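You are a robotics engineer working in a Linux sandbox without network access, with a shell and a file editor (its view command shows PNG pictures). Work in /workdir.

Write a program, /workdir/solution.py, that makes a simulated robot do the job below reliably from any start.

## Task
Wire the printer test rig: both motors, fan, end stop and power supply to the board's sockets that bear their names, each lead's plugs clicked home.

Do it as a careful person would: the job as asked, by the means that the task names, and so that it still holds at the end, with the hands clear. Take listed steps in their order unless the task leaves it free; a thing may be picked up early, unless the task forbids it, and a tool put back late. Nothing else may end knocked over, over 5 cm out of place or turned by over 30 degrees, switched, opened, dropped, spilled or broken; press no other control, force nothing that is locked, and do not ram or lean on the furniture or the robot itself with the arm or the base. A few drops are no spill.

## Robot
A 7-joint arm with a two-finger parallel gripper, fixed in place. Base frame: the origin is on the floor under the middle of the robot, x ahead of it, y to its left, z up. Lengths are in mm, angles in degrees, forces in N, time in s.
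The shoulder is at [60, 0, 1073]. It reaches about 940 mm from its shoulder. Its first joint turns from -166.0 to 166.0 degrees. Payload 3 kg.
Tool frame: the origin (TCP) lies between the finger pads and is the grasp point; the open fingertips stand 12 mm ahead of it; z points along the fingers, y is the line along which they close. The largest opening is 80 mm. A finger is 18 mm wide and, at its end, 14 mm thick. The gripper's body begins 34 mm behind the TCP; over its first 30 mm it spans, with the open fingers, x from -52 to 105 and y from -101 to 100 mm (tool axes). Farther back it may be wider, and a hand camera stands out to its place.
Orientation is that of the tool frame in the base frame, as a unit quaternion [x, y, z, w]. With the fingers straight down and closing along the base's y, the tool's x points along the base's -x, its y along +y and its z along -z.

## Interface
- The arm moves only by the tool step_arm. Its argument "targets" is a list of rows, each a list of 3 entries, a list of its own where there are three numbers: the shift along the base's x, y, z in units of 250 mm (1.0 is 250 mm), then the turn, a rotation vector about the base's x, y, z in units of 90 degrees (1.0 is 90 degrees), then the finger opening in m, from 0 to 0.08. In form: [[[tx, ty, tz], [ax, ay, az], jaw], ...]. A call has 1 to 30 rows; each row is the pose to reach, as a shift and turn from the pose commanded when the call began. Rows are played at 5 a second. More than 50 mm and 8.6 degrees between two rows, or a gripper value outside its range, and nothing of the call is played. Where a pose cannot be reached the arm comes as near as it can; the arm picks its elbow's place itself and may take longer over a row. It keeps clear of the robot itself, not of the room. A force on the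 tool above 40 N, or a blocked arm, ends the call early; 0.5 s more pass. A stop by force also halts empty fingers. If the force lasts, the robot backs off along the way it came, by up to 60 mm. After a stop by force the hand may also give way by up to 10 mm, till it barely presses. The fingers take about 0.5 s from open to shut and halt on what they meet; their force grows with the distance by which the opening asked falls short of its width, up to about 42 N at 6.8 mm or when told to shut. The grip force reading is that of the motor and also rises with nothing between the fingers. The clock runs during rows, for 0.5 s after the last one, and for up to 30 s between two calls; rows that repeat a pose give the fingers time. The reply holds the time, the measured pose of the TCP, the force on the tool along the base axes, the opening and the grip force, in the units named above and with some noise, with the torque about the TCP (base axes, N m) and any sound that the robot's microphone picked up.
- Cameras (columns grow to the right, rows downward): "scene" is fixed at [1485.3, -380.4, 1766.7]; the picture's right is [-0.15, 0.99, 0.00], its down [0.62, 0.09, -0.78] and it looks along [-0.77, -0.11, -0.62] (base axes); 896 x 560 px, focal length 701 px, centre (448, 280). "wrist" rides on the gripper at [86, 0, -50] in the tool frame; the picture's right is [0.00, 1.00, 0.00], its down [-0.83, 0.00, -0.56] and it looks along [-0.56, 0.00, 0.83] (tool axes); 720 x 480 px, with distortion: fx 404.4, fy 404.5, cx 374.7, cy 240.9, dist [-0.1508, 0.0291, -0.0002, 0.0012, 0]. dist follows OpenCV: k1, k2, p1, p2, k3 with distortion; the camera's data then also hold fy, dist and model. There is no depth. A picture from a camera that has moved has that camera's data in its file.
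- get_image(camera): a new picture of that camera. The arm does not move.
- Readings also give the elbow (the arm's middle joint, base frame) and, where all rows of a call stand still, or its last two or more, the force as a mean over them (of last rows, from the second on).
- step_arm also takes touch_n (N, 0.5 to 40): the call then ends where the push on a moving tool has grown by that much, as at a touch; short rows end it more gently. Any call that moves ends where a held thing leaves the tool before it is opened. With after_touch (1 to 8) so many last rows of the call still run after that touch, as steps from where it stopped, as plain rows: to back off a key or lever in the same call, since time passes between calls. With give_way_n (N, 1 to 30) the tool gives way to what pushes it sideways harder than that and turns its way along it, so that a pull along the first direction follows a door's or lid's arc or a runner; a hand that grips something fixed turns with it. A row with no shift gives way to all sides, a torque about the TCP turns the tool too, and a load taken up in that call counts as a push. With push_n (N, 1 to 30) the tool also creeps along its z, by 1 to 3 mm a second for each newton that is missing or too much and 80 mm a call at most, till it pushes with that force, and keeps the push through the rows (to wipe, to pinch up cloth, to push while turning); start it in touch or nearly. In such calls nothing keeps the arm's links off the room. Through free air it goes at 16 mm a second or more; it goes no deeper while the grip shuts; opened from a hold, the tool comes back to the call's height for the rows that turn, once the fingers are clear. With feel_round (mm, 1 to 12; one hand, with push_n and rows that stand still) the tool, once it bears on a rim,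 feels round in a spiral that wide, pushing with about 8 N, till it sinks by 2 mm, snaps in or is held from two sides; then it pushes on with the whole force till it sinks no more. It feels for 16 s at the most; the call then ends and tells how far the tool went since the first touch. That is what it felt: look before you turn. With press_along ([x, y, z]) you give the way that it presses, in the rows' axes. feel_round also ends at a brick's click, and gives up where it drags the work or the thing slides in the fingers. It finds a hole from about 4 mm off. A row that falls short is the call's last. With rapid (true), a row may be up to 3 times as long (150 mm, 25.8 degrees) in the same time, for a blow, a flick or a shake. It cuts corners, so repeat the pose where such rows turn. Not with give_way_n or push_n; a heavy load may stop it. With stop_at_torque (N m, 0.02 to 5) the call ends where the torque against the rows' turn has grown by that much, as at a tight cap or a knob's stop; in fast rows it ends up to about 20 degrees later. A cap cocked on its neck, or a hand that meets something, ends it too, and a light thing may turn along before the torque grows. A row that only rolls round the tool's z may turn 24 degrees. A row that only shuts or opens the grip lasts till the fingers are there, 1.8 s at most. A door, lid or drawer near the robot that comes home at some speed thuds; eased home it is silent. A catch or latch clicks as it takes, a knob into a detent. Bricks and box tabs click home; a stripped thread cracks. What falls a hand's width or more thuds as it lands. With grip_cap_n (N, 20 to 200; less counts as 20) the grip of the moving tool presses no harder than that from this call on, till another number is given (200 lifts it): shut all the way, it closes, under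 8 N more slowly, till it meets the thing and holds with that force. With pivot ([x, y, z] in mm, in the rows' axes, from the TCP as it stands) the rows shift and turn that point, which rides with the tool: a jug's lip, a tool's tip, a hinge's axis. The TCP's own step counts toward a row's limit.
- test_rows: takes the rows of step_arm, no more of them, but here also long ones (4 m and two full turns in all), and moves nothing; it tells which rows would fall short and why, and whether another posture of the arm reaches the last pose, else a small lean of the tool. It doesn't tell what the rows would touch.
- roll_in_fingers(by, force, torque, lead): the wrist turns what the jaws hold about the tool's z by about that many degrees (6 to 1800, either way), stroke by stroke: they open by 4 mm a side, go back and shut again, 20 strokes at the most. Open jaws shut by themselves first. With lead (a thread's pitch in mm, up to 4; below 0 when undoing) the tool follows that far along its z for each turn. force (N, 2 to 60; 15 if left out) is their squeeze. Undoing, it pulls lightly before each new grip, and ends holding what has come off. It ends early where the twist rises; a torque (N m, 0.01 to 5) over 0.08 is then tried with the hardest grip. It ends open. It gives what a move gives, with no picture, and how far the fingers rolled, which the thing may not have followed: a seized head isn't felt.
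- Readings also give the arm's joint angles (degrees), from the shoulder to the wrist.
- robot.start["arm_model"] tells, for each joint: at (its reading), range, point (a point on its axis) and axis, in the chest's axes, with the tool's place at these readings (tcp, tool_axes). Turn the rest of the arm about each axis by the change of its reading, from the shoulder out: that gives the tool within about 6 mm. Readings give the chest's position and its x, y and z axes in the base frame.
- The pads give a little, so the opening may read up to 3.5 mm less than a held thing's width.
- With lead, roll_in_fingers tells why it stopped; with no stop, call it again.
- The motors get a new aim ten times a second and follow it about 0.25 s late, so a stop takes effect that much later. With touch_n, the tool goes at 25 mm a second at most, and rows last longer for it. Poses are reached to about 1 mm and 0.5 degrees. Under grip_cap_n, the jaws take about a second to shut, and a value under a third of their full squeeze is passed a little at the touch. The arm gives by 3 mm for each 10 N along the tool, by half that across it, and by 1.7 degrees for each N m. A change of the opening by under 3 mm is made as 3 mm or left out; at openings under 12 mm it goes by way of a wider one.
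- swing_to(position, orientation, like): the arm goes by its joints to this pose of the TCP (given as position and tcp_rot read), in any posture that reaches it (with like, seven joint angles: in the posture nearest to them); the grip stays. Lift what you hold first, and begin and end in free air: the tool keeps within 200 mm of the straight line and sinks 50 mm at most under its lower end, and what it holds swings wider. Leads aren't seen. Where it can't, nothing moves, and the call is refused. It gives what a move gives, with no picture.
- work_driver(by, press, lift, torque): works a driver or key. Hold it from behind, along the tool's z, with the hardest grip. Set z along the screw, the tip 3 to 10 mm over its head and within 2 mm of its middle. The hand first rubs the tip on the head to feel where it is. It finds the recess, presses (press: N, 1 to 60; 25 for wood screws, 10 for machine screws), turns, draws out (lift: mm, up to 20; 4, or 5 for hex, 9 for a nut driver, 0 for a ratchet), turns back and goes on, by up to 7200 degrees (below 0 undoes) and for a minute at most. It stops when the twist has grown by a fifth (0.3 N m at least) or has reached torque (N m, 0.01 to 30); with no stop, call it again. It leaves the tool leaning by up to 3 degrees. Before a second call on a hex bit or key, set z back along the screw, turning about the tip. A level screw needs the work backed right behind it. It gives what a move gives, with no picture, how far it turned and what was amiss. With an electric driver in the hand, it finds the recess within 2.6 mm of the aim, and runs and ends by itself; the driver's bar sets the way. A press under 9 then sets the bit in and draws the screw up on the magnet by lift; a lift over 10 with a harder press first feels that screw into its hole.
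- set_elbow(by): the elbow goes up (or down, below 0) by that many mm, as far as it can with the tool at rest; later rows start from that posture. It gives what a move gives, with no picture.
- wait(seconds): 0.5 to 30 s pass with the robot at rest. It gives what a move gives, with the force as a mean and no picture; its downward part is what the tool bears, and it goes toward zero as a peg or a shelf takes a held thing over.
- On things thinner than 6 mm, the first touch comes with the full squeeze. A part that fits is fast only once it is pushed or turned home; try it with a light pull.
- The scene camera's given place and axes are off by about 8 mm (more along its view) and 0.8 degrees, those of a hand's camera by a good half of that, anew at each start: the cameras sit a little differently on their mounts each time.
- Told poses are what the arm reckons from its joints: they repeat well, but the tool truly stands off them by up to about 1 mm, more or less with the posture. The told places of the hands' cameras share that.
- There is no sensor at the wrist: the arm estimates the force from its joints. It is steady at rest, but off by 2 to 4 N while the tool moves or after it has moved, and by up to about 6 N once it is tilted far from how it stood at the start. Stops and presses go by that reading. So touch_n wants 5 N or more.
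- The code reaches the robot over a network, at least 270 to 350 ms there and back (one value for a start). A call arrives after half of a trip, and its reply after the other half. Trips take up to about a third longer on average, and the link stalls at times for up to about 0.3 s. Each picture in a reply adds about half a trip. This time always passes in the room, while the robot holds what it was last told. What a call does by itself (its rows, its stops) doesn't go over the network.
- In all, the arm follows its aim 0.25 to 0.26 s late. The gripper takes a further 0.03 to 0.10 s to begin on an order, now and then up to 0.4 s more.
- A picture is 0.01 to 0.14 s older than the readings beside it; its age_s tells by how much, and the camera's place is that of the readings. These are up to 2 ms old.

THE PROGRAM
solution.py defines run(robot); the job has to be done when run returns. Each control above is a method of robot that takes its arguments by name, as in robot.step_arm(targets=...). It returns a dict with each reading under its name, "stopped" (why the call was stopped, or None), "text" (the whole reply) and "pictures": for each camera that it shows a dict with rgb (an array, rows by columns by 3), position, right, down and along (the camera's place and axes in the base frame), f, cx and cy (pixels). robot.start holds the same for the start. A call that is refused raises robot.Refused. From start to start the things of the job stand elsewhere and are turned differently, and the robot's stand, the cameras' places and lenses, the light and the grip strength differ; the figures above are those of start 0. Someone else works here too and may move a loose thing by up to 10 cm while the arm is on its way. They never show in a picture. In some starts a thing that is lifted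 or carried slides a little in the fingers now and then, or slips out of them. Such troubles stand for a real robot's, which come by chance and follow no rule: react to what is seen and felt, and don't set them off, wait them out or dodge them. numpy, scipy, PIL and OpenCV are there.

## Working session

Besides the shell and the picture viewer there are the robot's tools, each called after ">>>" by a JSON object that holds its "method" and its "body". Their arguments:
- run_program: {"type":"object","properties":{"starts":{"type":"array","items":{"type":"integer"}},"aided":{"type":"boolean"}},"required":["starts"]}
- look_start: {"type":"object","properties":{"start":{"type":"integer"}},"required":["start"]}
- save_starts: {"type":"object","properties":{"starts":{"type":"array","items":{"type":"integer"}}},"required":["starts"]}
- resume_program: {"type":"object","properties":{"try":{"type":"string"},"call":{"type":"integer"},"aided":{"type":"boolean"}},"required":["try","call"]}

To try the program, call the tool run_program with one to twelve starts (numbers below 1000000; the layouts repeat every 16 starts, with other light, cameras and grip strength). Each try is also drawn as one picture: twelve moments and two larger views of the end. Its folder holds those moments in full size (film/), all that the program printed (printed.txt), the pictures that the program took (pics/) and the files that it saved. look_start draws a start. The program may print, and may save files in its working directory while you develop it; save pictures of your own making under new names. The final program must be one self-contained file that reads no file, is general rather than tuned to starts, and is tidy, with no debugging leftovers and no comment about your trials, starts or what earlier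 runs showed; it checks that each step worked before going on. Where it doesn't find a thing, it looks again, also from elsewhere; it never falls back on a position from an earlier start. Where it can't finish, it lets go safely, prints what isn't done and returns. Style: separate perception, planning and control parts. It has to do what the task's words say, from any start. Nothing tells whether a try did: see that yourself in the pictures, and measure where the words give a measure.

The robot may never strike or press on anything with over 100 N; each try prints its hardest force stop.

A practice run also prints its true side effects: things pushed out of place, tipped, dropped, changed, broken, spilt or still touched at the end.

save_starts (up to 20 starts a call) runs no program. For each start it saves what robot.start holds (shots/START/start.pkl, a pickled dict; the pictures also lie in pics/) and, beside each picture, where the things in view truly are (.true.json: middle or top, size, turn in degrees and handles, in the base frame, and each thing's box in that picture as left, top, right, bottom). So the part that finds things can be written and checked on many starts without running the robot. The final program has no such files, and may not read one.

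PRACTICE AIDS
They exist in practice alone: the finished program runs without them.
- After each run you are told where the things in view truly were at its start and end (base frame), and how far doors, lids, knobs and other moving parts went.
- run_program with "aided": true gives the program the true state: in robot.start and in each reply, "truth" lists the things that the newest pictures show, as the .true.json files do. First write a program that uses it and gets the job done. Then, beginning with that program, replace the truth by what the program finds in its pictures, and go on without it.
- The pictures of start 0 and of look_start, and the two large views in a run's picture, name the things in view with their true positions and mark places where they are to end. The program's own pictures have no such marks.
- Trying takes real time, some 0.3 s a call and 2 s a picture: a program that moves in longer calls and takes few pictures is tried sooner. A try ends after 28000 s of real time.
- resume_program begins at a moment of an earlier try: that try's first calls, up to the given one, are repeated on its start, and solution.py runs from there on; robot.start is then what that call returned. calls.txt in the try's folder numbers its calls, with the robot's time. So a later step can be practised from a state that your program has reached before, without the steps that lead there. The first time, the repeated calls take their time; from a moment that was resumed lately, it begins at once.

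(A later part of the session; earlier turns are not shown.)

```bash
cd /workdir && wc -l src/*.py && cat src/a_model.py && cat src/c_plan.py
```

```text
  180 src/a_model.py
  204 src/b1_percept.py
  215 src/b2_plugs.py
   88 src/b3_held.py
  298 src/c_plan.py
   87 src/d_ctrl.py
  368 src/e_job.py
 1440 total
"""Wire the printer test rig: five leads, each from a socket of the board to the part of that name.

The plugs lie flat and the sockets face up.  So each plug is picked from above, stood up between the
finger pads by drawing its nose along an upright face of the rig, measured in the hand and pushed home.

Lengths are in mm and angles in degrees.  Once the rig is found, everything is in the rig's frame: the
origin on the bench under the board's middle socket, x towards the motors, y along the row, z up.
"""
import itertools
import re
from collections import Counter, namedtuple

import cv2
import numpy as np
from scipy.optimize import least_squares
from scipy.spatial.transform import Rotation

# ======================================================================================================
# Geometry
# ======================================================================================================

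X, Y, Z = np.eye(3)
norm = np.linalg.norm


def turn(axis, degrees):
    return Rotation.from_rotvec(np.asarray(axis, float) * degrees, degrees=True).as_matrix()


def turn_vector(matrix):
    return Rotation.from_matrix(matrix).as_rotvec(degrees=True)


def heading(v):
    return np.degrees(np.arctan2(v[1], v[0]))


def wrap(angle, middle=0.0):
    return (angle - middle + 180) % 360 - 180 + middle


class Pose:
    """A rigid placement: turn R, then shift p."""

    def __init__(self, R=np.eye(3), p=(0, 0, 0)):
        self.R, self.p = np.asarray(R, float), np.asarray(p, float)

    @staticmethod
    def of(six):
        return Pose(turn(six[3:6], 1), six[:3])

    def __call__(self, points):
        return np.asarray(points, float) @ self.R.T + self.p

    def __matmul__(self, other):
        return Pose(self.R @ other.R, self(other.p))

    def __add__(self, shift):
        return Pose(self.R, self.p + shift)

    @property
    def inv(self):
        return Pose(self.R.T, -self.R.T @ self.p)


DOWN = np.diag([-1.0, 1.0, -1.0])


def hand_turn(yaw, lean=0.0, roll=0.0):
    """Fingers down; a positive lean tips the hand over to its camera's side."""
    return turn(Z, yaw) @ turn(Y, -lean) @ turn(X, roll) @ DOWN


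def hand_angles(R):
    yaw, pitch, roll = Rotation.from_matrix(R @ DOWN).as_euler('ZYX', degrees=True)
    return np.array([yaw, -pitch, roll])


def box(x0, x1, y0, y1, z0, z1):
    return np.array([[x0, y0, z0], [x1, y1, z1]], float)


def corners(block):
    return np.array(list(itertools.product(*block.T)))


def skin(block, step):
    """Points all over the surface of a box."""
    axes = [np.linspace(lo, hi, int(np.ceil((hi - lo) / step)) + 1) for lo, hi in block.T]
    grid = np.stack(np.meshgrid(*axes), -1).reshape(-1, 3)
    return grid[((grid == block[0]) | (grid == block[1])).any(1)]


def box_distance(points, block):
    """Signed distance of points from a box."""
    d = np.maximum(block[0] - points, points - block[1])
    return norm(np.maximum(d, 0), axis=-1) + np.minimum(d.max(-1), 0)


# ======================================================================================================
# What the things are like
# ======================================================================================================

Socket = namedtuple('Socket', 'top height mouth colour')
Lead = namedtuple('Lead', 'name colour nose board device')

SOCKETS = {
    'board X MOTOR': Socket((0, -66, 25.2), 10.6, (6, 14), 'white'),
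    'board END STOP': Socket((0, -33, 25.2), 10.6, (7, 10), 'white'),
    'board FAN': Socket((0, 0, 25.2), 10.6, (6, 7), 'red'),
    'board Y MOTOR': Socket((0, 33, 25.2), 10.6, (6, 14), 'white'),
    'board POWER': Socket((0, 66, 25.2), 10.6, (8, 12), 'yellow'),
    'END STOP': Socket((-0.8, -128, 24), 13, (7, 10), 'white'),
    'FAN': Socket((63.2, -104, 24), 15, (6, 7), 'red'),
    'Y MOTOR': Socket((83, -38, 60), 9, (6, 14), 'white'),
    'X MOTOR': Socket((83, 42, 60), 9, (6, 14), 'white'),
    'POWER SUPPLY': Socket((19.2, 133, 50), 9, (8, 12), 'yellow'),
}
LEADS = [
    Lead('fan lead', 'red', (6, 5), 'board FAN', 'FAN'),
    Lead('Y motor lead', 'green', (13, 5), 'board Y MOTOR', 'Y MOTOR'),
    Lead('power lead', 'yellow', (11, 7), 'board POWER', 'POWER SUPPLY'),
    Lead('X motor lead', 'blue', (13, 5), 'board X MOTOR', 'X MOTOR'),
    Lead('end stop lead', 'white', (9, 6), 'board END STOP', 'END STOP'),
]
CORD_LENGTH = 240

PARTS = {
    'plate': box(-37.5, 132.5, -170, 170, 0, 9),
    'board': box(-35, 40, -85, 85, 0, 14.6),
    'heat sinks': box(22, 36, -76, 76, 0, 22),
    'switch board': box(-10, 10, -161, -110, 0, 11),
    'switch': box(-7, 12, -161, -146, 0, 19),
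    'fan': box(79, 120, -146, -105, 0, 19),
    'right motor': box(72, 117, -59, -17, 0, 51),
    'left motor': box(72, 117, 21, 63, 0, 51),
    'supply': box(-5, 123, 102, 164, 0, 41),
}
PARTS.update({name: box(s.top[0] - 8, s.top[0] + 8, s.top[1] - 9.5, s.top[1] + 9.5, 0, s.top[2])
              for name, s in SOCKETS.items()})
LABELS = [box(-27, -14, -157, -101, 0, 9.2), box(-27, -14, 102, 164, 0, 9.2), box(55, 69, -150, -117, 0, 9.2),
          box(54, 68, -67, -9, 0, 9.2), box(54, 68, 13, 71, 0, 9.2), box(-32, -10, -80, 82, 0, 14.8)]
BENCH = box(-2000, 2000, -2000, 2000, -100, 0)
BEHIND_RIG = [box(175, 500, -200, 420, 0, 40), box(175, 500, -25, 75, 0, 100)]

# A plug's frame: the origin in the body's front face, x across its width, z along the nose.
PLUG_BODY = box(-8, 8, -5.5, 5.5, -20, 0)
PLUG_RELIEF = box(-3, 3, -3, 3, -26, -20)
PLUG_MIDDLE = np.array([0, 0, -10.0])
NOSE_LENGTH = 7


def nose_box(lead):
    w, t = lead.nose
    return box(-w / 2, w / 2, -t / 2, t / 2, 0, NOSE_LENGTH)


def seated(socket, flip=1):
    """The pose of a plug that is home in that socket."""
    return Pose(np.array([[0, flip, 0], [flip, 0, 0], [0, 0, -1]]), SOCKETS[socket].top)


# The arm: the lengths between its joints, the angle that the forearm's offset makes, the last joint's middle.
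UPPER_ARM, FOREARM, WRIST_OFFSET, HAND_LENGTH = 326.6, 392.8, 88, 207
FOREARM_OFFSET, TWIST_MIDDLE = 12.1, -45

# The hand, in the tool frame.
PAD = box(-9, 9, 0, 14, -11, 12)
HAND_BLOCKS = [box(-19, 19, -101, 101, -100, -35), box(-52, -19, -18, 18, -88, -50),
               box(-45, 48, -45, 45, -200, -110)]
CAMERA_OUTLINE = np.array([[103, -56], [115, -76], [94, -90], [30, -103], [77, -71], [103, -56]], float)
CAMERA_AT, CAMERA_ALONG = np.array([86, 0, -50.0]), np.array([-0.56, 0, 0.83])


def finger_blocks(opening):
    blocks = []
    for block in (PAD, box(-9, 9, 0, 20, -18, -11), box(-10, 10, 0, 26, -35, -18)):
        near = block + [0, opening / 2, 0]
        blocks += [near, np.sort(near * [1, -1, 1], axis=0)]
    return blocks


# ======================================================================================================
# Planning
# ======================================================================================================

Grasp = namedtuple('Grasp', 'pose approach opening width held cost')
Wall = namedtuple('Wall', 'point facing height')
Posture = namedtuple('Posture', 'azimuth stretch bend twist')

STAND_ANGLES = (25, 21, 17, 13, 9, 5)           # between the fingers and a plug that has been stood up
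READY = 11                                      # how far off that angle a plug still goes in with ease
STEEPEST = 100                                  # the greatest angle from which it can be stood up
OVERSHOOT = 4                                   # makes up for the arm's give while it stands a plug up
LEAST_BEND = 16                                 # with a straighter wrist the arm's last joints wind up
BODY_MARGIN = 3
APPROACH = 45                                   # the length of the straight way in to a grasp
HOPELESS = 20                                   # the cost of a grasp that only serves to move a plug
GRASP_ANGLES = np.array(list(itertools.product(range(0, 360, 10), (-30, -20, -10, 0, 8, 16, 24, 32), (-16, -8, 0, 8, 16))))
GRASP_TURNS = np.array([hand_turn(*angles) for angles in GRASP_ANGLES])


def hand_body_points():
    grow = np.array([[-BODY_MARGIN], [BODY_MARGIN]])
    rim = np.concatenate([np.linspace(a, b, 8) for a, b in zip(CAMERA_OUTLINE, CAMERA_OUTLINE[1:])])
    camera = [np.c_[rim[:, 0] + 1, np.full(len(rim), y), rim[:, 1] + BODY_MARGIN] for y in (-15, -5, 5, 15)]
    return np.concatenate([skin(b + grow, step) for b, step in zip(HAND_BLOCKS, (9, 10, 25))] + camera)


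HAND_BODY = hand_body_points()


def hand_points(opening):
    return np.concatenate([skin(b, 4.6) for b in finger_blocks(opening)] + [HAND_BODY])


def plug_points(lead):
    return np.concatenate([skin(PLUG_BODY, 5), skin(nose_box(lead), 4)])


def stand_angle(held):
    """By how much the nose of a plug with that pose in the tool frame points off the fingers, camera-wards."""
    return np.degrees(np.arctan2(held.R[0, 2], held.R[2, 2]))


def upright(angle, across=0):
    """The best pose in the tool frame for a plug that is held across its width (0) or its thickness (1)."""
    R = turn(Y, angle) @ turn(Z, 0 if across else 90)
    return Pose(R, [-1, 0, 8] - R @ PLUG_MIDDLE)


def winding(pose, tether):
    """How far a cord has to go round the fingers from the held plug to the place where it is fast."""
    return 0.0 if tether is None else wrap(heading(tether - pose.p) - hand_angles(pose.R)[0])


def pad_patch(plug):
    """Middle and area of the patch where the pads cover a plug with that pose in the tool frame."""
    x, z = np.meshgrid(np.arange(-8.5, 9), np.arange(-10.5, 12))
    patch = np.c_[x.ravel(), np.zeros(x.size), z.ravel()]
    patch = patch[box_distance(plug.inv(patch + [0, plug(PLUG_MIDDLE)[1], 0]), PLUG_BODY) <= 0]
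    return (patch.mean(0) if len(patch) else np.zeros(3)), len(patch)


def swivel(held, degrees):
    """A held plug after a small turn by a push on its nose: it turns about a point behind the pads' patch."""
    R = turn(Y, degrees)
    centre = pad_patch(held)[0] - held.R[:, 2] * 2
    return Pose(R, centre - R @ centre) @ held


class Planner:
    """Knows what stands where and what the arm reaches; works out poses and ways for the hand."""

    def __init__(self, shoulder):
        self.shoulder = shoulder
        self.plugged = set()

    # ---- room and reach

    def clearance(self, points):
        """The least distance from the points to the bench, the rig and the plugs that are in."""
        blocks = [BENCH, *PARTS.values(), *BEHIND_RIG]
        for name in self.plugged:
            blocks += [box(-5.5, 5.5, -8, 8, 0, 20) + SOCKETS[name].top, box(-3, 3, -3, 3, 20, 29) + SOCKETS[name].top]
        points = points[points[:, 2] < 130]
        if not len(points):
            return 30.0
        low, high = points.min(0) - 30, points.max(0) + 30
        near = [b for b in blocks if (b[0] < high).all() and (b[1] > low).all()]
        return min([30.0] + [box_distance(points[points[:, 2] < b[1, 2] + 30], b).min(initial=30) for b in near])

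    def yaw_middle(self, p):
        """The hand's yaw at which its last joint is in the middle of its range."""
        return heading(p - self.shoulder) - TWIST_MIDDLE

    def posture(self, pose):
        """With the elbow up: the wrist's bearing and distance from the shoulder, its bend and the last joint."""
        along = pose.R[:, 2]
        flange = pose.p - HAND_LENGTH * along - self.shoulder
        forearm, first = flange, None
        for _ in range(4):
            outward = forearm - along * (forearm @ along)
            wrist = flange - WRIST_OFFSET * outward / norm(outward)
            stretch, azimuth = norm(wrist), heading(wrist)
            d = np.clip(stretch, 100, UPPER_ARM + FOREARM - 1)
            at_wrist = np.arccos((d * d + FOREARM ** 2 - UPPER_ARM ** 2) / (2 * d * FOREARM))
            slope = np.arcsin(wrist[2] / stretch) - at_wrist - np.radians(FOREARM_OFFSET)
            forearm = np.r_[wrist[:2] / norm(wrist[:2]) * np.cos(slope), np.sin(slope)]
            bend = np.degrees(np.arccos(forearm @ along))
            first = first or Posture(azimuth, stretch, 0.0, wrap(azimuth - hand_angles(pose.R)[0], TWIST_MIDDLE))
            if bend < 12 or forearm @ outward < 0:
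                return first._replace(bend=bend * np.sign(forearm @ outward))
        twist = np.degrees(np.arctan2(outward @ pose.R[:, 1], -outward @ pose.R[:, 0]))
        return Posture(azimuth, stretch, bend, wrap(twist, TWIST_MIDDLE))

    def strain(self, pose):
        """Under 0 where the arm takes the pose with ease, over 1 where it can't."""
        _, stretch, bend, twist = self.posture(pose)
        return max((stretch - 692) / 20, (250 - stretch) / 25, (LEAST_BEND - bend) / 30, (abs(twist - TWIST_MIDDLE) - 145) / 14)

    def eased(self, pose):
        """The pose, leaning as much more as the reach asks, or as much less as keeps the wrist bent."""
        across = turn(Z, heading(pose.p - self.shoulder)) @ Y
        leaning = [Pose(turn(across, -more) @ pose.R, pose.p) for more in sorted(range(-48, 41, 4), key=abs)]
        return next((pose for pose in leaning if self.strain(pose) <= 0), None) or min(leaning, key=self.strain)

    def level(self, pose):
        """The pose with the fingers as nearly straight down as the arm takes with ease."""
        return self.eased(Pose(hand_turn(hand_angles(pose.R)[0]), pose.p))

    def plug_angle(self, socket):
        """The stand angle with which a plug is best brought to that socket."""
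        homes = {angle: seated(socket) @ upright(angle).inv for angle in STAND_ANGLES}
        return min(homes, key=lambda angle: max(0.0, self.strain(Pose(hand_turn(0, angle), homes[angle].p))))

    def between(self, a, b, mm=45.0, degrees=8.0):
        """Poses from a (not included) to b, which keep the last joint within its range."""
        ends = [hand_angles(pose.R) for pose in (a, b)]
        for angles, pose in zip(ends, (a, b)):
            angles[0] = wrap(angles[0], self.yaw_middle(pose.p - HAND_LENGTH * pose.R[:, 2]))
        change = ends[1] - ends[0]
        swing = np.hypot(abs(change[0]) + abs(change[2]), change[1])
        n = max(1, int(np.ceil(max(norm(b.p - a.p) / mm, swing / degrees))))
        return [Pose(hand_turn(*(ends[0] + change * k / n)), a.p + (b.p - a.p) * k / n) for k in range(1, n + 1)]

    def way(self, start, goal, points, least=0.0, margin=8.0):
        """Waypoints up, across and down, no higher than it takes to keep the points clear."""
        for z in np.arange(max(least, min(start.p[2], goal.p[2])), 300, 10):
            a, b = (pose + Z * max(0, z - pose.p[2]) for pose in (start, goal))
            if all(self.clearance(pose(points)) >= margin for pose in self.between(a, b, 15, 10)):
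                return [a, b, goal]
        return [start, goal]

    def view(self, target, distance, yaw=0.0, lean=0.0):
        """The hand's pose that has the target in the middle of its picture; it leans as its reach asks."""
        turns = [hand_turn(yaw, lean + more) for more in sorted(range(-30, 41, 5), key=abs)]
        poses = [Pose(R, np.asarray(target, float) - R @ (CAMERA_AT + distance * CAMERA_ALONG)) for R in turns]
        return min(poses, key=lambda pose: max(0.0, self.strain(pose)))

    def tether(self, lead):
        """Where the lead's cord is fast, if one of its plugs is in."""
        for name in (lead.board, lead.device):
            if name in self.plugged:
                return seated(name)([0, 0, PLUG_RELIEF[0, 2]])
        return None

    # ---- picking

    def grasp(self, plug, others, socket):
        """The best way to pick that plug for that socket, with the points of other leads about, or None."""
        best_angle = self.plug_angle(socket)
        narrow = 4.0 if self.insertions(upright(best_angle, 1), socket) else HOPELESS
        choices = []
        for (_, lean, roll), R in zip(GRASP_ANGLES, turn(Z, heading(-plug.R[:, 2])) @ GRASP_TURNS):
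            held = Pose(R.T @ plug.R)
            across = int(np.argmax(abs(held.R[1, :2])))
            skew = np.degrees(np.arccos(min(1.0, abs(held.R[1, across]))))
            angle = stand_angle(held)
            if skew > 38 or abs(angle) > 125:
                continue
            work = 1.5 + max(0, angle - 90) / 5 if best_angle < angle < STEEPEST else HOPELESS
            if abs(angle - best_angle) < READY:
                work = 0.0
            choices.append((work + (skew / 12) ** 2 + abs(lean) / 30 + abs(roll) / 10 + narrow * across, R, across, skew))
        best = None
        for cost, R, across, skew in sorted(choices, key=lambda choice: choice[0]):
            if best and cost >= best.cost:
                break
            width = 2 * PLUG_BODY[1, across]
            for spare, more in ((12, 0.0), (6, 1.0)):
                grasp = self.grasp_with(plug, R, width, width + spare + skew / 3, others)
                if grasp and (not best or cost + more + grasp.cost < best.cost):
                    best = grasp._replace(cost=cost + more + grasp.cost)
        return best

    def grasp_with(self, plug, R, width, opening, others=np.zeros((0, 3))):
        """The deepest grasp with the hand so turned; its cost is that of its flaws."""
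        angle = stand_angle(Pose(R.T @ plug.R))
        sideways = R @ turn(Y, angle - 90 * np.sign(angle)) @ Z
        pose = Pose(R, plug([0, 0, -13]) - R[:, 2] * 5)
        if self.strain(pose) > 1:
            return None
        hand = hand_points(opening)
        for _ in range(5):
            missing = 1.0 - self.clearance(pose(hand))
            if missing < 0.05:
                break
            pose = pose + R[:, 2] * -max(0.4, missing)
        held = self.squared(pose.inv @ plug)
        area = pad_patch(held)[1]
        if missing >= 0.05 or area < 80:
            return None
        for approach in (sideways, R[:, 2]):
            if min(self.clearance((pose + approach * -back)(hand)) for back in (8, 18, 30, APPROACH)) >= 0.9:
                between = box(-10, 10, -opening / 2 - 15, opening / 2 + 15, -25, 16)
                in_the_way = (box_distance(pose.inv(others), between) < 0).sum()
                cost = max(0, 140 - area) / 12 + 2 * max(0, self.strain(pose)) + min(8, np.sqrt(in_the_way))
                return Grasp(pose, approach, opening, width, held, cost)
        return None

    def lay_down(self, points, held, spot):
        """The hand's pose that has the held plug just over a spot, as near to lying as the arm's reach allows."""
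        flat = float(np.clip(stand_angle(held) - 90, -30, 30))
        poses = [Pose(hand_turn(0, lean), spot) for lean in np.arange(flat, 41, 5)]
        pose = min(poses, key=lambda pose: max(0.0, self.strain(pose))) + Z * 60
        for _ in range(8):
            pose = pose + Z * (1.5 - self.clearance(pose(points)))
        return pose

    @staticmethod
    def squared(held):
        """A plug's pose in the tool frame once the pads have closed on it."""
        across = int(np.argmax(abs(held.R[1, :2])))
        axis = held.R[:, across] * np.sign(held.R[1, across])
        R = Rotation.align_vectors([Y], [axis])[0].as_matrix() @ held.R
        return Pose(R, held(PLUG_MIDDLE) * [1, 0, 1] - R @ PLUG_MIDDLE)

    # ---- standing a plug up between the pads

    def walls(self):
        """Upright faces of the rig that look to the left, over which the hand leans with a well bent wrist."""
        for name, socket in SOCKETS.items():
            if name not in self.plugged:
                yield Wall(socket.top + Y * 9.5, 90, socket.height)
        yield Wall(np.r_[56, PARTS['supply'][1, 1:]], 90, 30)

    def stand_up(self, lead, held, goal, wall, lean, deepest):
        """Poses that hook the nose behind the wall and turn the plug about it; the first is clear of it."""
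        out = turn(Z, wall.facing) @ X
        tips = corners(nose_box(lead))[1::2]
        tip = tips[np.argmax(held(tips) @ turn(Y, stand_angle(held)) @ X)]
        start, end = stand_angle(held), goal - OVERSHOOT
        poses = []
        for angle in np.linspace(start, end, int(np.ceil((start - end) / 6)) + 1):
            R = hand_turn(wall.facing, min(lean, angle + 8))
            held = swivel(held, angle - stand_angle(held))
            depth = min(deepest, wall.height + 0.5 - np.ptp(held(tips) @ R[2]))
            pose = Pose(R, wall.point - Z * depth - R @ (held(tip) * [1, 0, 1]))
            if not poses:
                poses += [pose + out * 3, pose]
            poses.append(pose + out * -2.5)
        return poses + [poses[-1] + out * 5], swivel(held, OVERSHOOT)

    def stand_up_plans(self, lead, held, goal, near, tether=None):
        """Ways to stand the plug up to that angle, the best first."""
        hand = hand_points(16)
        plans = []
        for wall in self.walls():
            if tether is not None and norm(wall.point - tether) > CORD_LENGTH - 55:
                continue
            for lean, depth in itertools.product((36, 31, 42), (7.0, 5.5)):
                if stand_angle(held) - lean > 62:
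                    continue
                poses, stood = self.stand_up(lead, held, goal, wall, lean, depth)
                strain = max(self.strain(p) for p in poses[::3])
                if strain > 1 or min(self.clearance(p(hand)) for p in poses[::2] + [poses[0] + Z * 15]) < 0.8:
                    continue
                cost = norm((wall.point - near)[:2]) / 50 + abs(36 - lean) / 3 + 7 - depth
                cost += 3 * max(0, strain) + max(0, abs(winding(poses[-1], tether)) - 150) / 10
                plans.append((cost, wall, poses, stood))
                break
        return sorted(plans, key=lambda plan: plan[0])

    # ---- plugging in

    def insertions(self, held, socket, tether=None):
        """The hand's poses with the held plug home in the socket, the best first."""
        centred = held + Y * -held(PLUG_MIDDLE)[1]
        hand = hand_points(abs(held.R[1]) @ [16, 11, 0] + 3)
        found = []
        for flip in (1, -1):
            pose = seated(socket, flip) @ centred.inv
            room = min(self.clearance((pose + Z * up)(hand)) for up in (0, 15))
            if room > 0 and self.strain(pose) <= 1:
                cost = max(0, self.strain(pose)) + abs(hand_angles(pose.R)[0]) / 30 + abs(winding(pose, tether)) / 90
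                found.append((cost, seated(socket, flip) @ held.inv))
        return [pose for _, pose in sorted(found, key=lambda f: f[0])]
```

```bash
cd /workdir && cat src/d_ctrl.py && cat dev/hook.py && cat dev/mk.sh
```

```text
# ======================================================================================================
# Control
# ======================================================================================================

class Arm:
    """Moves the hand through poses that are given in the working frame."""

    def __init__(self, robot):
        self.robot = robot
        self.reply = robot.start
        self.frame = Pose()
        self.jaw = min(80.0, self.reply['width'])
        self.aim = self.pose
        self.sounds = Counter()
        self.hitch = None                       # why the last move ended early

    @property
    def pose(self):
        told = Pose(Rotation.from_quat(self.reply['tcp_rot']).as_matrix(), self.reply['position'])
        return self.frame.inv @ told

    @property
    def width(self):
        return self.reply['width']

    @property
    def grips(self):
        return self.width > 8 and self.width - self.jaw > 0.5 and self.reply['grip_force'] > 5

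    @property
    def wound_up(self):
        joints = self.reply['joint angles']
        return abs(joints[2]) > 60 or abs(joints[4]) > 75

    @property
    def force(self):
        return self.frame.R.T @ np.asarray(self.reply.get('mean force', self.reply['ft_force']), float)

    def work_in(self, frame):
        self.aim = frame.inv @ self.frame @ self.aim
        self.frame = frame

    def row(self, pose):
        shift = self.frame.R @ (pose.p - self.aim.p) / 250
        swing = self.frame.R @ turn_vector(pose.R @ self.aim.R.T) / 90
        return [shift.tolist(), swing.tolist(), self.jaw / 1000]

    def note(self, reply):
        """Takes in the reply to a move; tells whether the move came to its end."""
        self.reply = reply
        self.sounds.update(re.findall('snap|pop', str(reply.get('heard', ''))))
        self.hitch = reply['stopped'] or ('a pose is out of reach' if 'out of reach' in reply['text'] else None)
        if self.hitch:
            self.aim = self.pose
        return not self.hitch

    def follow(self, poses, jaw=None, rest=0, **options):
        """Plays the poses as rows; tells whether they were all reached without a stop."""
        if jaw is not None:
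            self.jaw = float(jaw)
        poses = list(poses) or [self.aim]
        poses += poses[-1:] * rest
        while poses:
            n = 1
            while n < min(30, len(poses)) and norm(turn_vector(poses[n].R @ self.aim.R.T)) < 165:
                n += 1
            if not self.note(self.robot.step_arm(targets=[self.row(pose) for pose in poses[:n]], **options)):
                return False
            self.aim, poses = poses[n - 1], poses[n:]
        return True

    def swing(self, pose, joints):
        """Goes to the pose by the joints, into about that posture; tells whether it got there."""
        goal = self.frame @ pose
        like = joints + np.eye(7)[0] * heading(self.frame.R[:, 0])
        try:
            reply = self.robot.swing_to(position=goal.p.tolist(), orientation=Rotation.from_matrix(goal.R).as_quat().tolist(),
                                        like=like.tolist())
        except self.robot.Refused:
            return False
        self.aim = pose
        return self.note(reply)

    def picture(self, camera='wrist'):
        return self.robot.get_image(camera=camera)['pictures'][camera]


# ---------------- development hook
import pickle,time,traceback
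np.set_printoptions(precision=1,suppress=True,linewidth=220)
DBG={}; LOG=[]; G={}; CL=None
def _truth(col=''):
    out=[]; F=G['job'].arm.frame
    for t in G.get('truth') or []:
        if t['name'].endswith('plug') and t['name'].startswith(col):
            y=np.radians(t['yaw']); ti=np.radians(t['tilt']); a=np.array([np.sin(y)*np.sin(ti),-np.cos(y)*np.sin(ti),-np.cos(ti)])
            out.append((F.inv(np.array(t['centre'])+[0,0,.3])-F.R.T@a*.5,F.R.T@a,t))
    return out
def _now(): return f"[{G['n']}|{G['job'].arm.reply['time_s']:.0f}]"
class _R:
    def __init__(s,r): s.r=r; s.start=r.start
    def __getattr__(s,k):
        f=getattr(s.r,k)
        if k=='Refused': return f
        def g(**kw):
            try: r=f(**kw)
            except s.r.Refused as e: print('   REFUSED',k,str(e)[:200]); raise
            G['n']+=1
            if k=='get_image':
                G['truth']=r.get('truth'); j=G.get('job'); p=dict(r['pictures'][kw['camera']])
                p['rgb']=cv2.imencode('.png',p['rgb'])[1]
                LOG.append(dict(pic=p,cam=kw['camera'],n=G['n'],step=G.get('step'),truth=G['truth'],tool=(j.arm.pose.R,j.arm.pose.p),width=j.arm.width,frame=(j.arm.frame.R,j.arm.frame.p),mount=(j.mount.R,j.mount.p),gains=j.gains,plugged=set(j.plan.plugged)))
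            elif k in('step_arm','swing_to','set_elbow'):
                a=G['job'].arm; P=a.frame.inv(r['position']); st=r['stopped'] or ('SHORT' if 'out of reach' in r['text'] else None); h=r.get('heard')
                print(G['n'],G.get('step'),round(r['time_s'],1),len(kw['targets']) if k=='step_arm' else (k,np.round(kw.get('like',0))),kw.get('touch_n',''),P,hand_angles(a.frame.R.T@Rotation.from_quat(r['tcp_rot']).as_matrix()),'F',a.frame.R.T@np.array(r.get('mean force',r['ft_force'])),r['width'],r['grip_force'],np.round(r['joint angles']),'|',re.sub(r'(?m)^(time_s|position|tcp_rot|ft_force|moment|width|grip_force|joint angles|elbow|chest \w+|mean force|joints allow[^:]*):.*$','',r['text']).replace('\n',' ').strip()[:300],file=CL,flush=True)
                if st or h or (G.get('step') or '').startswith('insert') and 'mean force' in r and abs(r['mean force'][2])>4:
                    print(f"     [{G['n']}]",P,'F',a.frame.R.T@np.array(r.get('mean force',r['ft_force'])),'w',r['width'],r['grip_force'],(st or '')[:70],h or '')
            return r
        return g
def _wrap(cls,name,after=None):
    f=getattr(cls,name) if cls else globals()[name]
    def g(*a,**k):
        old=G.get('step')
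        if cls is Job and name!='measure':
            G['step']=name+' '+a[0].lead.colour+' '+' '.join(x for x in a[1:] if isinstance(x,str)); print(_now(),G['step'])
        try: r=f(*a,**k)
        finally: G['step']=old
        if after: after(r,*a,**k)
        return r
    if cls: setattr(cls,name,g)
    else: globals()[name]=g
def _P(p): return (p.R,p.p)
def _plugs(r,views,lead,*a):
    LOG[-1].setdefault('plugs',[]).extend((lead.colour,_P(s.pose),s.score) for s in r)
    for s in r:
        m=s.pose(PLUG_MIDDLE); t=min(_truth(lead.colour),key=lambda t:norm(t[0]-m),default=None)
        print(f"   #{len(LOG)-1} plug",m,'dir',round(heading(s.pose.R[:,2])),'dip',round(-np.degrees(np.arcsin(s.pose.R[2,2]))),'roll',round(np.degrees(np.arctan2(abs(s.pose.R[2,0]),abs(s.pose.R[2,1])))),f'sc {s.score:.2f}',*(('err',m-t[0],round(np.degrees(np.arccos(min(1,t[1]@s.pose.R[:,2]))))) if t else ()))
    if not r: print(f"   #{len(LOG)-1} none; truth",[t[0] for t in _truth(lead.colour)])
def _beta(tool,t,held):
    out=[]
    for a in (t[1],t[1]*[-1,-1,1]):
        a=tool.R.T@a; a=a*np.sign(a@[.7,0,.7]); out.append(round(np.degrees(np.arctan2(a[0],a[2]))))
    return out
def _held(r,view,tool,lead,exp,width,doubt):
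    LOG[-1]['held']=(lead.colour,_P(exp),_P(r.pose),doubt,r.score); m=r.pose(PLUG_MIDDLE)
    t=min(_truth(lead.colour),key=lambda t:norm(t[0]-tool.p),default=None)
    print(f"   #{len(LOG)-1} held",m,round(stand_angle(r.pose)),f'sc {r.score:.2f} w {width} exp',exp(PLUG_MIDDLE)[::2],round(stand_angle(exp)),*(('true',tool.inv(t[0]),_beta(tool,t,r.pose)) if t else ()))
def _grasp(g,pl,plug,others,s):
    print('   grasp',*((hand_angles(g.pose.R),g.pose.p,'open',round(g.opening),'w',g.width,'cost',round(g.cost,1),'others',len(others)) if g else (None,)))
def _walls(r,*a): print('   walls',[(round(float(c),1),w.point.round().tolist(),w.facing) for c,w,*_ in r[:2]])
_init=Job.__init__
def _i(s,r): G['job']=s; _init(s,r)
Job.__init__=_i
for _n in ('pick','stand_up','insert','put_down','unplug','check'):
    if hasattr(Job,_n): _wrap(Job,_n)
_wrap(Job,'find_rig',lambda r,j:print('   rig',j.arm.frame.p,round(heading(j.arm.frame.R[:,0]),2),'mount',j.mount.p,np.round(turn_vector(j.mount.R),2).tolist(),np.round(j.gains,2).tolist()))
_wrap(None,'find_plugs',_plugs); _wrap(None,'find_held',_held); _wrap(Planner,'grasp',_grasp); _wrap(Planner,'stand_up_plans',_walls)
def _take(r,j,*a): print('   took w',j.arm.width,'f',j.arm.reply['grip_force'],'off',j.arm.pose.p-a[0].p)
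_wrap(None,'find_mouth',lambda r,v,n,*a: print('   mouth',None if r is None else r-SOCKETS[n].top) if (G.get('step') or '').startswith('insert') else None)
_t=Job.take
def _t2(j,*a):
    try: _t(j,*a)
    finally: _take(0,j,*a)
Job.take=_t2
_lg=Job.let_go
class Enough(Exception): pass
def _lg2(j):
    G['setbacks']=G.get('setbacks',0)+1
    if G['setbacks']>MAXSET: raise Enough()
    _lg(j)
Job.let_go=_lg2; MAXSET=6
_run=run
def run(robot):
    global CL
    G['n']=0; t=time.process_time(); CL=open('calls.log','w')
    try: _run(_R(robot))
    except Exception: traceback.print_exc(limit=-2)
    finally:
        _R(robot).get_image(camera='scene')
        pickle.dump(LOG,open('log.pkl','wb')); print('cpu',round(time.process_time()-t),'\n'+'.'*DOTS)
DOTS=0
#!/bin/bash
cd /workdir; if [ "$1" = final ]; then cat src/*.py > solution.py; else cat src/*.py dev/hook.py $1 > solution.py; fi; python3 -c "exec(open('solution.py').read())" && wc -l solution.py
```

```bash
cd /workdir && cat src/e_job.py
```

```text
class Setback(Exception):
    """A step didn't work; the job may go on with another try."""


class OutOfReach(Setback):
    """A plug can't be had where it lies."""


# Level places within a cord's length of each socket of the board, where the lead's other plug can wait.
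PARKING = {
    'board FAN': [(64, 130, 41), (76, 140, 41), (52, 140, 41)],
    'board Y MOTOR': [(66, 132, 41), (78, 142, 41), (54, 142, 41)],
    'board POWER': [(25, 245, 0), (60, 240, 0), (0, 250, 0)],
    'board X MOTOR': [(25, -245, 0), (60, -240, 0), (0, -250, 0)],
    'board END STOP': [(20, -220, 0), (50, -215, 0), (-10, -225, 0)],
}
SEARCH = [(40, 300, 0), (40, -330, 0), (40, 0, 20), (40, -480, 0), (40, 450, 0), (140, 260, 0), (140, -300, 0)]
ABOVE_CORDS = 200                               # the fingertips pass over the wired leads from this height on
HANGING = 205                                   # how far a lead hangs down from the hand
TRIES = 12


class Job:
    def __init__(self, robot):
        self.arm = Arm(robot)
        self.shoulder = np.add(robot.start['chest position'], robot.start['arm_model']['point'][1])
        self.plan = Planner(self.shoulder)
        self.mount, self.gains = Pose(), np.ones(3)
        self.lead = LEADS[0]                    # the lead that is being wired
        self.held = None                        # the pose of its plug in the tool frame
        self.place = SEARCH[0]                  # where the next plug is looked for first
        self.parkings = Counter()
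        self.pops = 0                           # the plugs that were heard coming out and are accounted for

    @property
    def tether(self):
        return self.plan.tether(self.lead)

    def points(self, opening=0.0):
        """The hand and the plug in it."""
        hand = hand_points(max(self.arm.width, opening))
        return hand if self.held is None else np.concatenate([hand, self.held(plug_points(self.lead))])

    # ---- moving

    def go(self, *waypoints, mm=45.0, **options):
        poses, last = [], self.arm.aim
        for pose in waypoints:
            if norm(pose.p - last.p) + norm(pose.R - last.R) > 0.01:
                poses += self.plan.between(last, pose, mm)
            last = pose
        return self.arm.follow(poses, **options)

    def move(self, *waypoints, **options):
        if not self.go(*waypoints, **options):
            raise Setback(self.arm.hitch)

    def travel(self, goal, least=0.0, via=(), **options):
        """Goes there over whatever stands between, or by the waypoints given; no lower than least on the way."""
        start, plan = self.arm.aim, self.plan
        points = self.points(options.get('jaw', 0))
        if not via and norm(goal.p - start.p) + norm(turn_vector(goal.R @ start.R.T)) < 50:
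            self.move(*plan.way(start, goal, points, least), **options)
        else:
            way = [*via, goal] if via else plan.way(plan.level(start), plan.level(goal), points, least)
            self.move(*map(plan.level, [start, *way]), goal, **options)

    def carry(self, goal):
        """Takes the held plug there; a cord that is fast is led so that it doesn't wind round the fingers."""
        start, tether, via = self.arm.aim, self.tether, []
        if tether is not None and (norm((goal.p - start.p)[:2]) > 50 or abs(winding(goal, tether) - winding(start, tether)) > 180):
            yaw = hand_angles(goal.R)[0]
            over = Pose(hand_turn(yaw), tether + turn(Z, yaw) @ [-50, 0, 145])
            via = [start + Z * max(0, 105 - start.p[2]), over, goal + Z * max(0, 125 - goal.p[2])]
        self.travel(goal, via=via, mm=30)

    def carry_hanging(self, goal, spot):
        """Lifts the whole lead by the held plug, sets its other plug down at the spot and goes on to the goal."""
        start = self.arm.aim
        back = (goal.p - spot) * [1, 1, 0]
        low = Pose(goal.R, spot + back / norm(back) * 20 + Z * HANGING)
        crossing = self.plan.plugged and start.p[1] * low.p[1] < 0
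        up, over = (Pose(pose.R, [*pose.p[:2], HANGING + (ABOVE_CORDS - 20 if crossing else 100)]) for pose in (start, low))
        self.travel(self.plan.level(over), via=[up], mm=35, rest=5)
        way = goal.p - low.p
        arc = [low + way * [np.sin(a), np.sin(a), 1 - np.cos(a)] for a in np.linspace(0, np.pi / 2, 14, endpoint=False)]
        self.travel(goal, via=arc, mm=25)

    # ---- looking

    def view(self):
        arm = self.arm
        return View(arm.picture(), arm.frame, self.mount, self.gains, (arm.pose, arm.width))

    def look(self, target, distance=260, yaw=0):
        """Three views of a place, side by side."""
        middle = self.plan.view(target, distance, yaw)
        side = middle.R[:, 1] * 75 * (np.sign(middle.R[:, 1] @ (self.arm.aim.p - middle.p)) or 1)
        poses = [self.plan.eased(pose) for pose in (middle + side, middle, middle + -side)]
        self.travel(poses[0], ABOVE_CORDS, jaw=80)
        views = [self.view()]
        for pose in poses[1:]:
            self.move(pose)
            views.append(self.view())
        return views

    def work_in(self, frame):
        self.arm.work_in(frame)
        self.plan.shoulder = frame.inv(self.shoulder)

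    def find_rig(self):
        arm = self.arm
        lookouts = [Pose(hand_turn(yaw), turn(Z, yaw) @ [reach, 0, BENCH_HEIGHT + 370])
                    for reach in (520, 420) for yaw in (0, -35, 35, -70, 70)]
        for lookout in [None] + lookouts:
            if lookout:
                self.move(lookout)
            guess = spot_rig(View(arm.picture() if lookout else arm.robot.start['pictures']['wrist']))
            if guess is None:
                continue
            self.work_in(rig_pose(*guess))
            pictures = []
            for yaw, lean, y in ((-55, 0, -20), (0, -22, 0), (55, 0, 20), (0, 15, 50), (0, 15, -50)):
                self.travel(self.plan.view((35, y, 30), 270, yaw, lean), jaw=80, rest=1)
                pictures.append(arm.picture())
            survey = survey_rig(pictures, guess)
            if survey:
                frame, self.mount, self.gains = survey
                self.work_in(frame)
                return
            self.work_in(Pose())
        raise Setback('the rig was not found')

    def find_loose(self):
        """The views that show loose plugs of the lead, and those plugs."""
        tether = self.tether
        places = [self.place] + (SEARCH if tether is None else [tether * [1, 1, 0] + X * 30])
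        for place in places:
            if tether is not None and norm((place - tether)[:2]) > CORD_LENGTH:
                continue
            views = self.look(place)
            plugs = find_plugs(views, self.lead, self.plan.plugged)
            if plugs:
                self.place = plugs[0].pose(PLUG_MIDDLE)
                return views, [sighting.pose for sighting in plugs]
        raise OutOfReach('no loose plug was found')

    def measure(self, doubt):
        """Looks how the plug sits between the pads."""
        arm = self.arm
        if not arm.grips:
            raise Setback('the plug is not in the hand')
        view = self.view()
        seen = find_held(view, arm.pose, self.lead, self.held, arm.width, doubt)
        if seen.score < 0.5:
            guesses = [slipped(self.held, 0, 0, 0, angle - stand_angle(self.held)) for angle in (-90, -30, 30, 90)]
            others = [find_held(view, arm.pose, self.lead, guess, arm.width, 4.0) for guess in guesses]
            seen = max([seen] + [other for other in others if other.score > seen.score + 0.1], key=lambda s: s.score)
        self.held = seen.pose
        return view

    # ---- one plug

    def pick(self, socket):
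        """Picks a loose plug of the lead for that socket."""
        plan, lead = self.plan, self.lead
        views, plugs = self.find_loose()
        side = np.sign(PARKING[lead.board][0][1])
        options = [(plan.grasp(plug, leads_near(views, plug), socket), plug) for plug in plugs]
        options = [(grasp.cost + side * plug.p[1] / 12, grasp, plug) for grasp, plug in options
                   if grasp and (self.tether is None or grasp.cost < HOPELESS)]
        if not options:
            raise OutOfReach('no plug can be gripped where it lies')
        _, grasp, plug = min(options, key=lambda option: option[0])
        self.travel(grasp.pose + grasp.approach * -APPROACH, self.arm.aim.p[2], jaw=50)
        seen = refine_plug(views + [self.view()], lead, plug)
        if seen.score < 0.5:
            raise Setback('the plug has moved')
        grasp = plan.grasp_with(seen.pose, grasp.pose.R, grasp.width, grasp.opening) or grasp
        self.move(grasp.pose + grasp.approach * -20, mm=15, jaw=grasp.opening)
        self.take(grasp.pose, grasp.width, grasp.held)
        self.move(self.arm.aim + Z * 30, mm=15)
        self.measure(2.0)

    def take(self, pose, width, held):
        """Feels its way to the pose and shuts the fingers lightly on a plug of that width."""
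        arm = self.arm
        if not self.go(pose, mm=5, touch_n=8) and norm(arm.pose.p - pose.p) > 4.5:
            raise Setback('something is in the way of the fingers')
        arm.follow([], jaw=width - 2.2, rest=2)
        if not arm.grips or abs(arm.width - width + 0.5) > 1.5:
            raise Setback('the fingers did not close squarely on the plug')
        self.held = arm.pose.inv @ pose @ held

    def stand_up(self, socket):
        """Turns the plug between the pads till it points nearly along the fingers."""
        arm, tether = self.arm, self.tether
        near = arm.aim.p if tether is None else SOCKETS[socket].top
        plans = self.plan.stand_up_plans(self.lead, self.held, self.plan.plug_angle(socket), near, tether)
        if not plans:
            raise Setback('the plug can not be stood up as it is held')
        _, wall, poses, stood = plans[0]
        above = poses[0] + Z * 20
        if tether is None and norm((above.p - arm.aim.p)[:2]) > 220:
            self.carry_hanging(above, np.array([30, np.sign(wall.point[1]) * 250, 0]))
        self.carry(above)
        if not self.go(poses[0], mm=5, touch_n=8) and norm(arm.pose.p - poses[0].p) > 2:
            raise Setback('something is in the way of the plug')
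        self.move(*poses[1:-1])
        self.move(poses[-1], poses[-1] + Z * 20, mm=10)
        self.held = stood
        self.measure(1.5)

    def home(self, socket):
        """The hand's pose with the held plug home in the socket."""
        homes = self.plan.insertions(self.held, socket, self.tether)
        if not homes or pad_patch(self.held)[1] < 50:
            raise Setback('the plug can not go in as it is held')
        return homes[0]

    def insert(self, socket):
        arm = self.arm
        above = self.home(socket) + Z * 20
        arm.follow([], jaw=0)
        if self.tether is None:
            spots = PARKING[socket]
            self.place = np.array(spots[self.parkings[socket] % len(spots)], float)
            self.parkings[socket] += 1
            self.carry_hanging(above, self.place)
        self.carry(above)
        mouth = find_mouth(self.measure(1.0), socket, Pose(), 3)
        home = self.home(socket)
        if mouth is not None:
            home = home + Y * (mouth[1] - SOCKETS[socket].top[1])
        for shift in (0, 2.2, -2.2, 4.4, -4.4):
            if self.push(home + X * shift):
                self.plan.plugged.add(socket)
                self.release()
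                return
            self.move(Pose(home.R, [*arm.aim.p[:2], home.p[2] + 9.5]), mm=5)
        raise Setback('the plug did not click home')

    def push(self, home):
        """Pushes the held plug in if its nose finds the mouth; tells whether it clicked home."""
        arm = self.arm
        snaps = arm.sounds['snap']
        self.move(home + Z * 9.5, mm=5)
        self.go(home + Z * 3, mm=2, rest=2)
        if arm.pose.p[2] - home.p[2] > 5.8 and arm.force[2] > 10:
            return False
        for _ in range(5):
            if arm.sounds['snap'] > snaps or arm.force[2] > 26:
                break
            self.go(arm.aim + Z * -np.clip((28 - arm.force[2]) / 4.5, 1, 5), mm=1.5, rest=2)
        return arm.sounds['snap'] > snaps

    def release(self, spare=4.5):
        """Lets go of the plug and draws the hand out along its fingers and up."""
        arm = self.arm
        arm.follow([Pose(arm.aim.R, arm.pose.p)])
        arm.follow([], jaw=arm.width + spare, rest=1)
        self.held = None
        self.go(arm.aim + arm.aim.R[:, 2] * -25, mm=12)
        self.go(arm.aim + Z * 90, mm=30)

    def grip_seated(self, socket):
        """Takes hold of the plug in that socket."""
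        self.plan.plugged.discard(socket)
        held = upright(self.plan.plug_angle(socket))
        homes = self.plan.insertions(held, socket)
        self.plan.plugged.add(socket)
        if not homes:
            raise Setback('the plug can not be reached in its socket')
        self.travel(homes[0] + homes[0].R[:, 2] * -30, ABOVE_CORDS, jaw=22)
        self.take(homes[0], 16, held)
        self.arm.follow([], jaw=0)

    def unplug(self, socket):
        self.grip_seated(socket)
        pops = self.arm.sounds['pop']
        self.plan.plugged.discard(socket)
        self.move(self.arm.aim + Z * 25, mm=5)
        self.pops += min(1, self.arm.sounds['pop'] - pops)
        self.measure(1.5)

    def put_down(self):
        """Lays the held plug down on a free, level place."""
        arm, plan = self.arm, self.plan
        if self.tether is None:
            side = np.sign(arm.aim.p[1] if abs(arm.aim.p[1]) > 180 else PARKING[self.lead.board][0][1])
            spot = np.array([30, side * 235, 0])
        else:
            spot = np.array(PARKING[self.lead.board][0], float)
        pose = plan.lay_down(self.points(24), self.held, spot)
        if self.tether is None and abs(arm.aim.p[1]) < 180:
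            self.carry_hanging(pose + Z * 30, spot + Y * side * 90)
        self.carry(pose + Z * 30)
        self.go(pose, mm=5, touch_n=8)
        self.place = spot
        self.release(8)

    def let_go(self):
        """Frees the hand after a setback."""
        arm = self.arm
        if arm.grips and self.held is not None:
            try:
                self.move(arm.aim + Z * 15, mm=8)
                self.put_down()
                return
            except Setback as setback:
                print(f'{self.lead.name}: while putting it down, {setback}')
        self.release(8 if arm.width > 8 else 20)

    # ---- the whole job

    def open_ends(self, lead):
        return [name for name in (lead.board, lead.device) if name not in self.plan.plugged]

    def connect(self):
        """Brings one more plug of the lead home; the board's end goes first."""
        lead = self.lead
        try:
            self.pick(self.open_ends(lead)[0])
        except OutOfReach as setback:
            if self.tether is None:
                raise
            print(f'{lead.name}: {setback}, so it is laid anew')
            self.unplug(lead.board if lead.board in self.plan.plugged else lead.device)
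        socket = self.open_ends(lead)[0]
        for _ in range(2):
            if stand_angle(self.held) > self.plan.plug_angle(socket) + READY:
                self.stand_up(socket)
        self.insert(socket)

    def wire(self, lead):
        self.lead = lead
        for _ in range(TRIES):
            if not self.open_ends(lead):
                return
            try:
                self.connect()
            except Setback as setback:
                print(f'{lead.name}: {setback}')
                self.let_go()
            if self.arm.sounds['pop'] > self.pops:
                self.check()

    def check(self):
        """Looks which plugs are in their sockets."""
        views = self.look((35, 0, 30), 290)
        for lead in LEADS:
            for socket in (lead.board, lead.device):
                if socket in self.plan.plugged and not is_seated(views, lead, socket):
                    print(f'{lead.name}: it has come out of {socket}')
                    self.plan.plugged.discard(socket)
        self.pops = self.arm.sounds['pop']


def run(robot):
    job = Job(robot)
    job.find_rig()
    for _ in range(3):
        for lead in LEADS:
            job.wire(lead)
        job.check()
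        if len(job.plan.plugged) == len(SOCKETS):
            break
```

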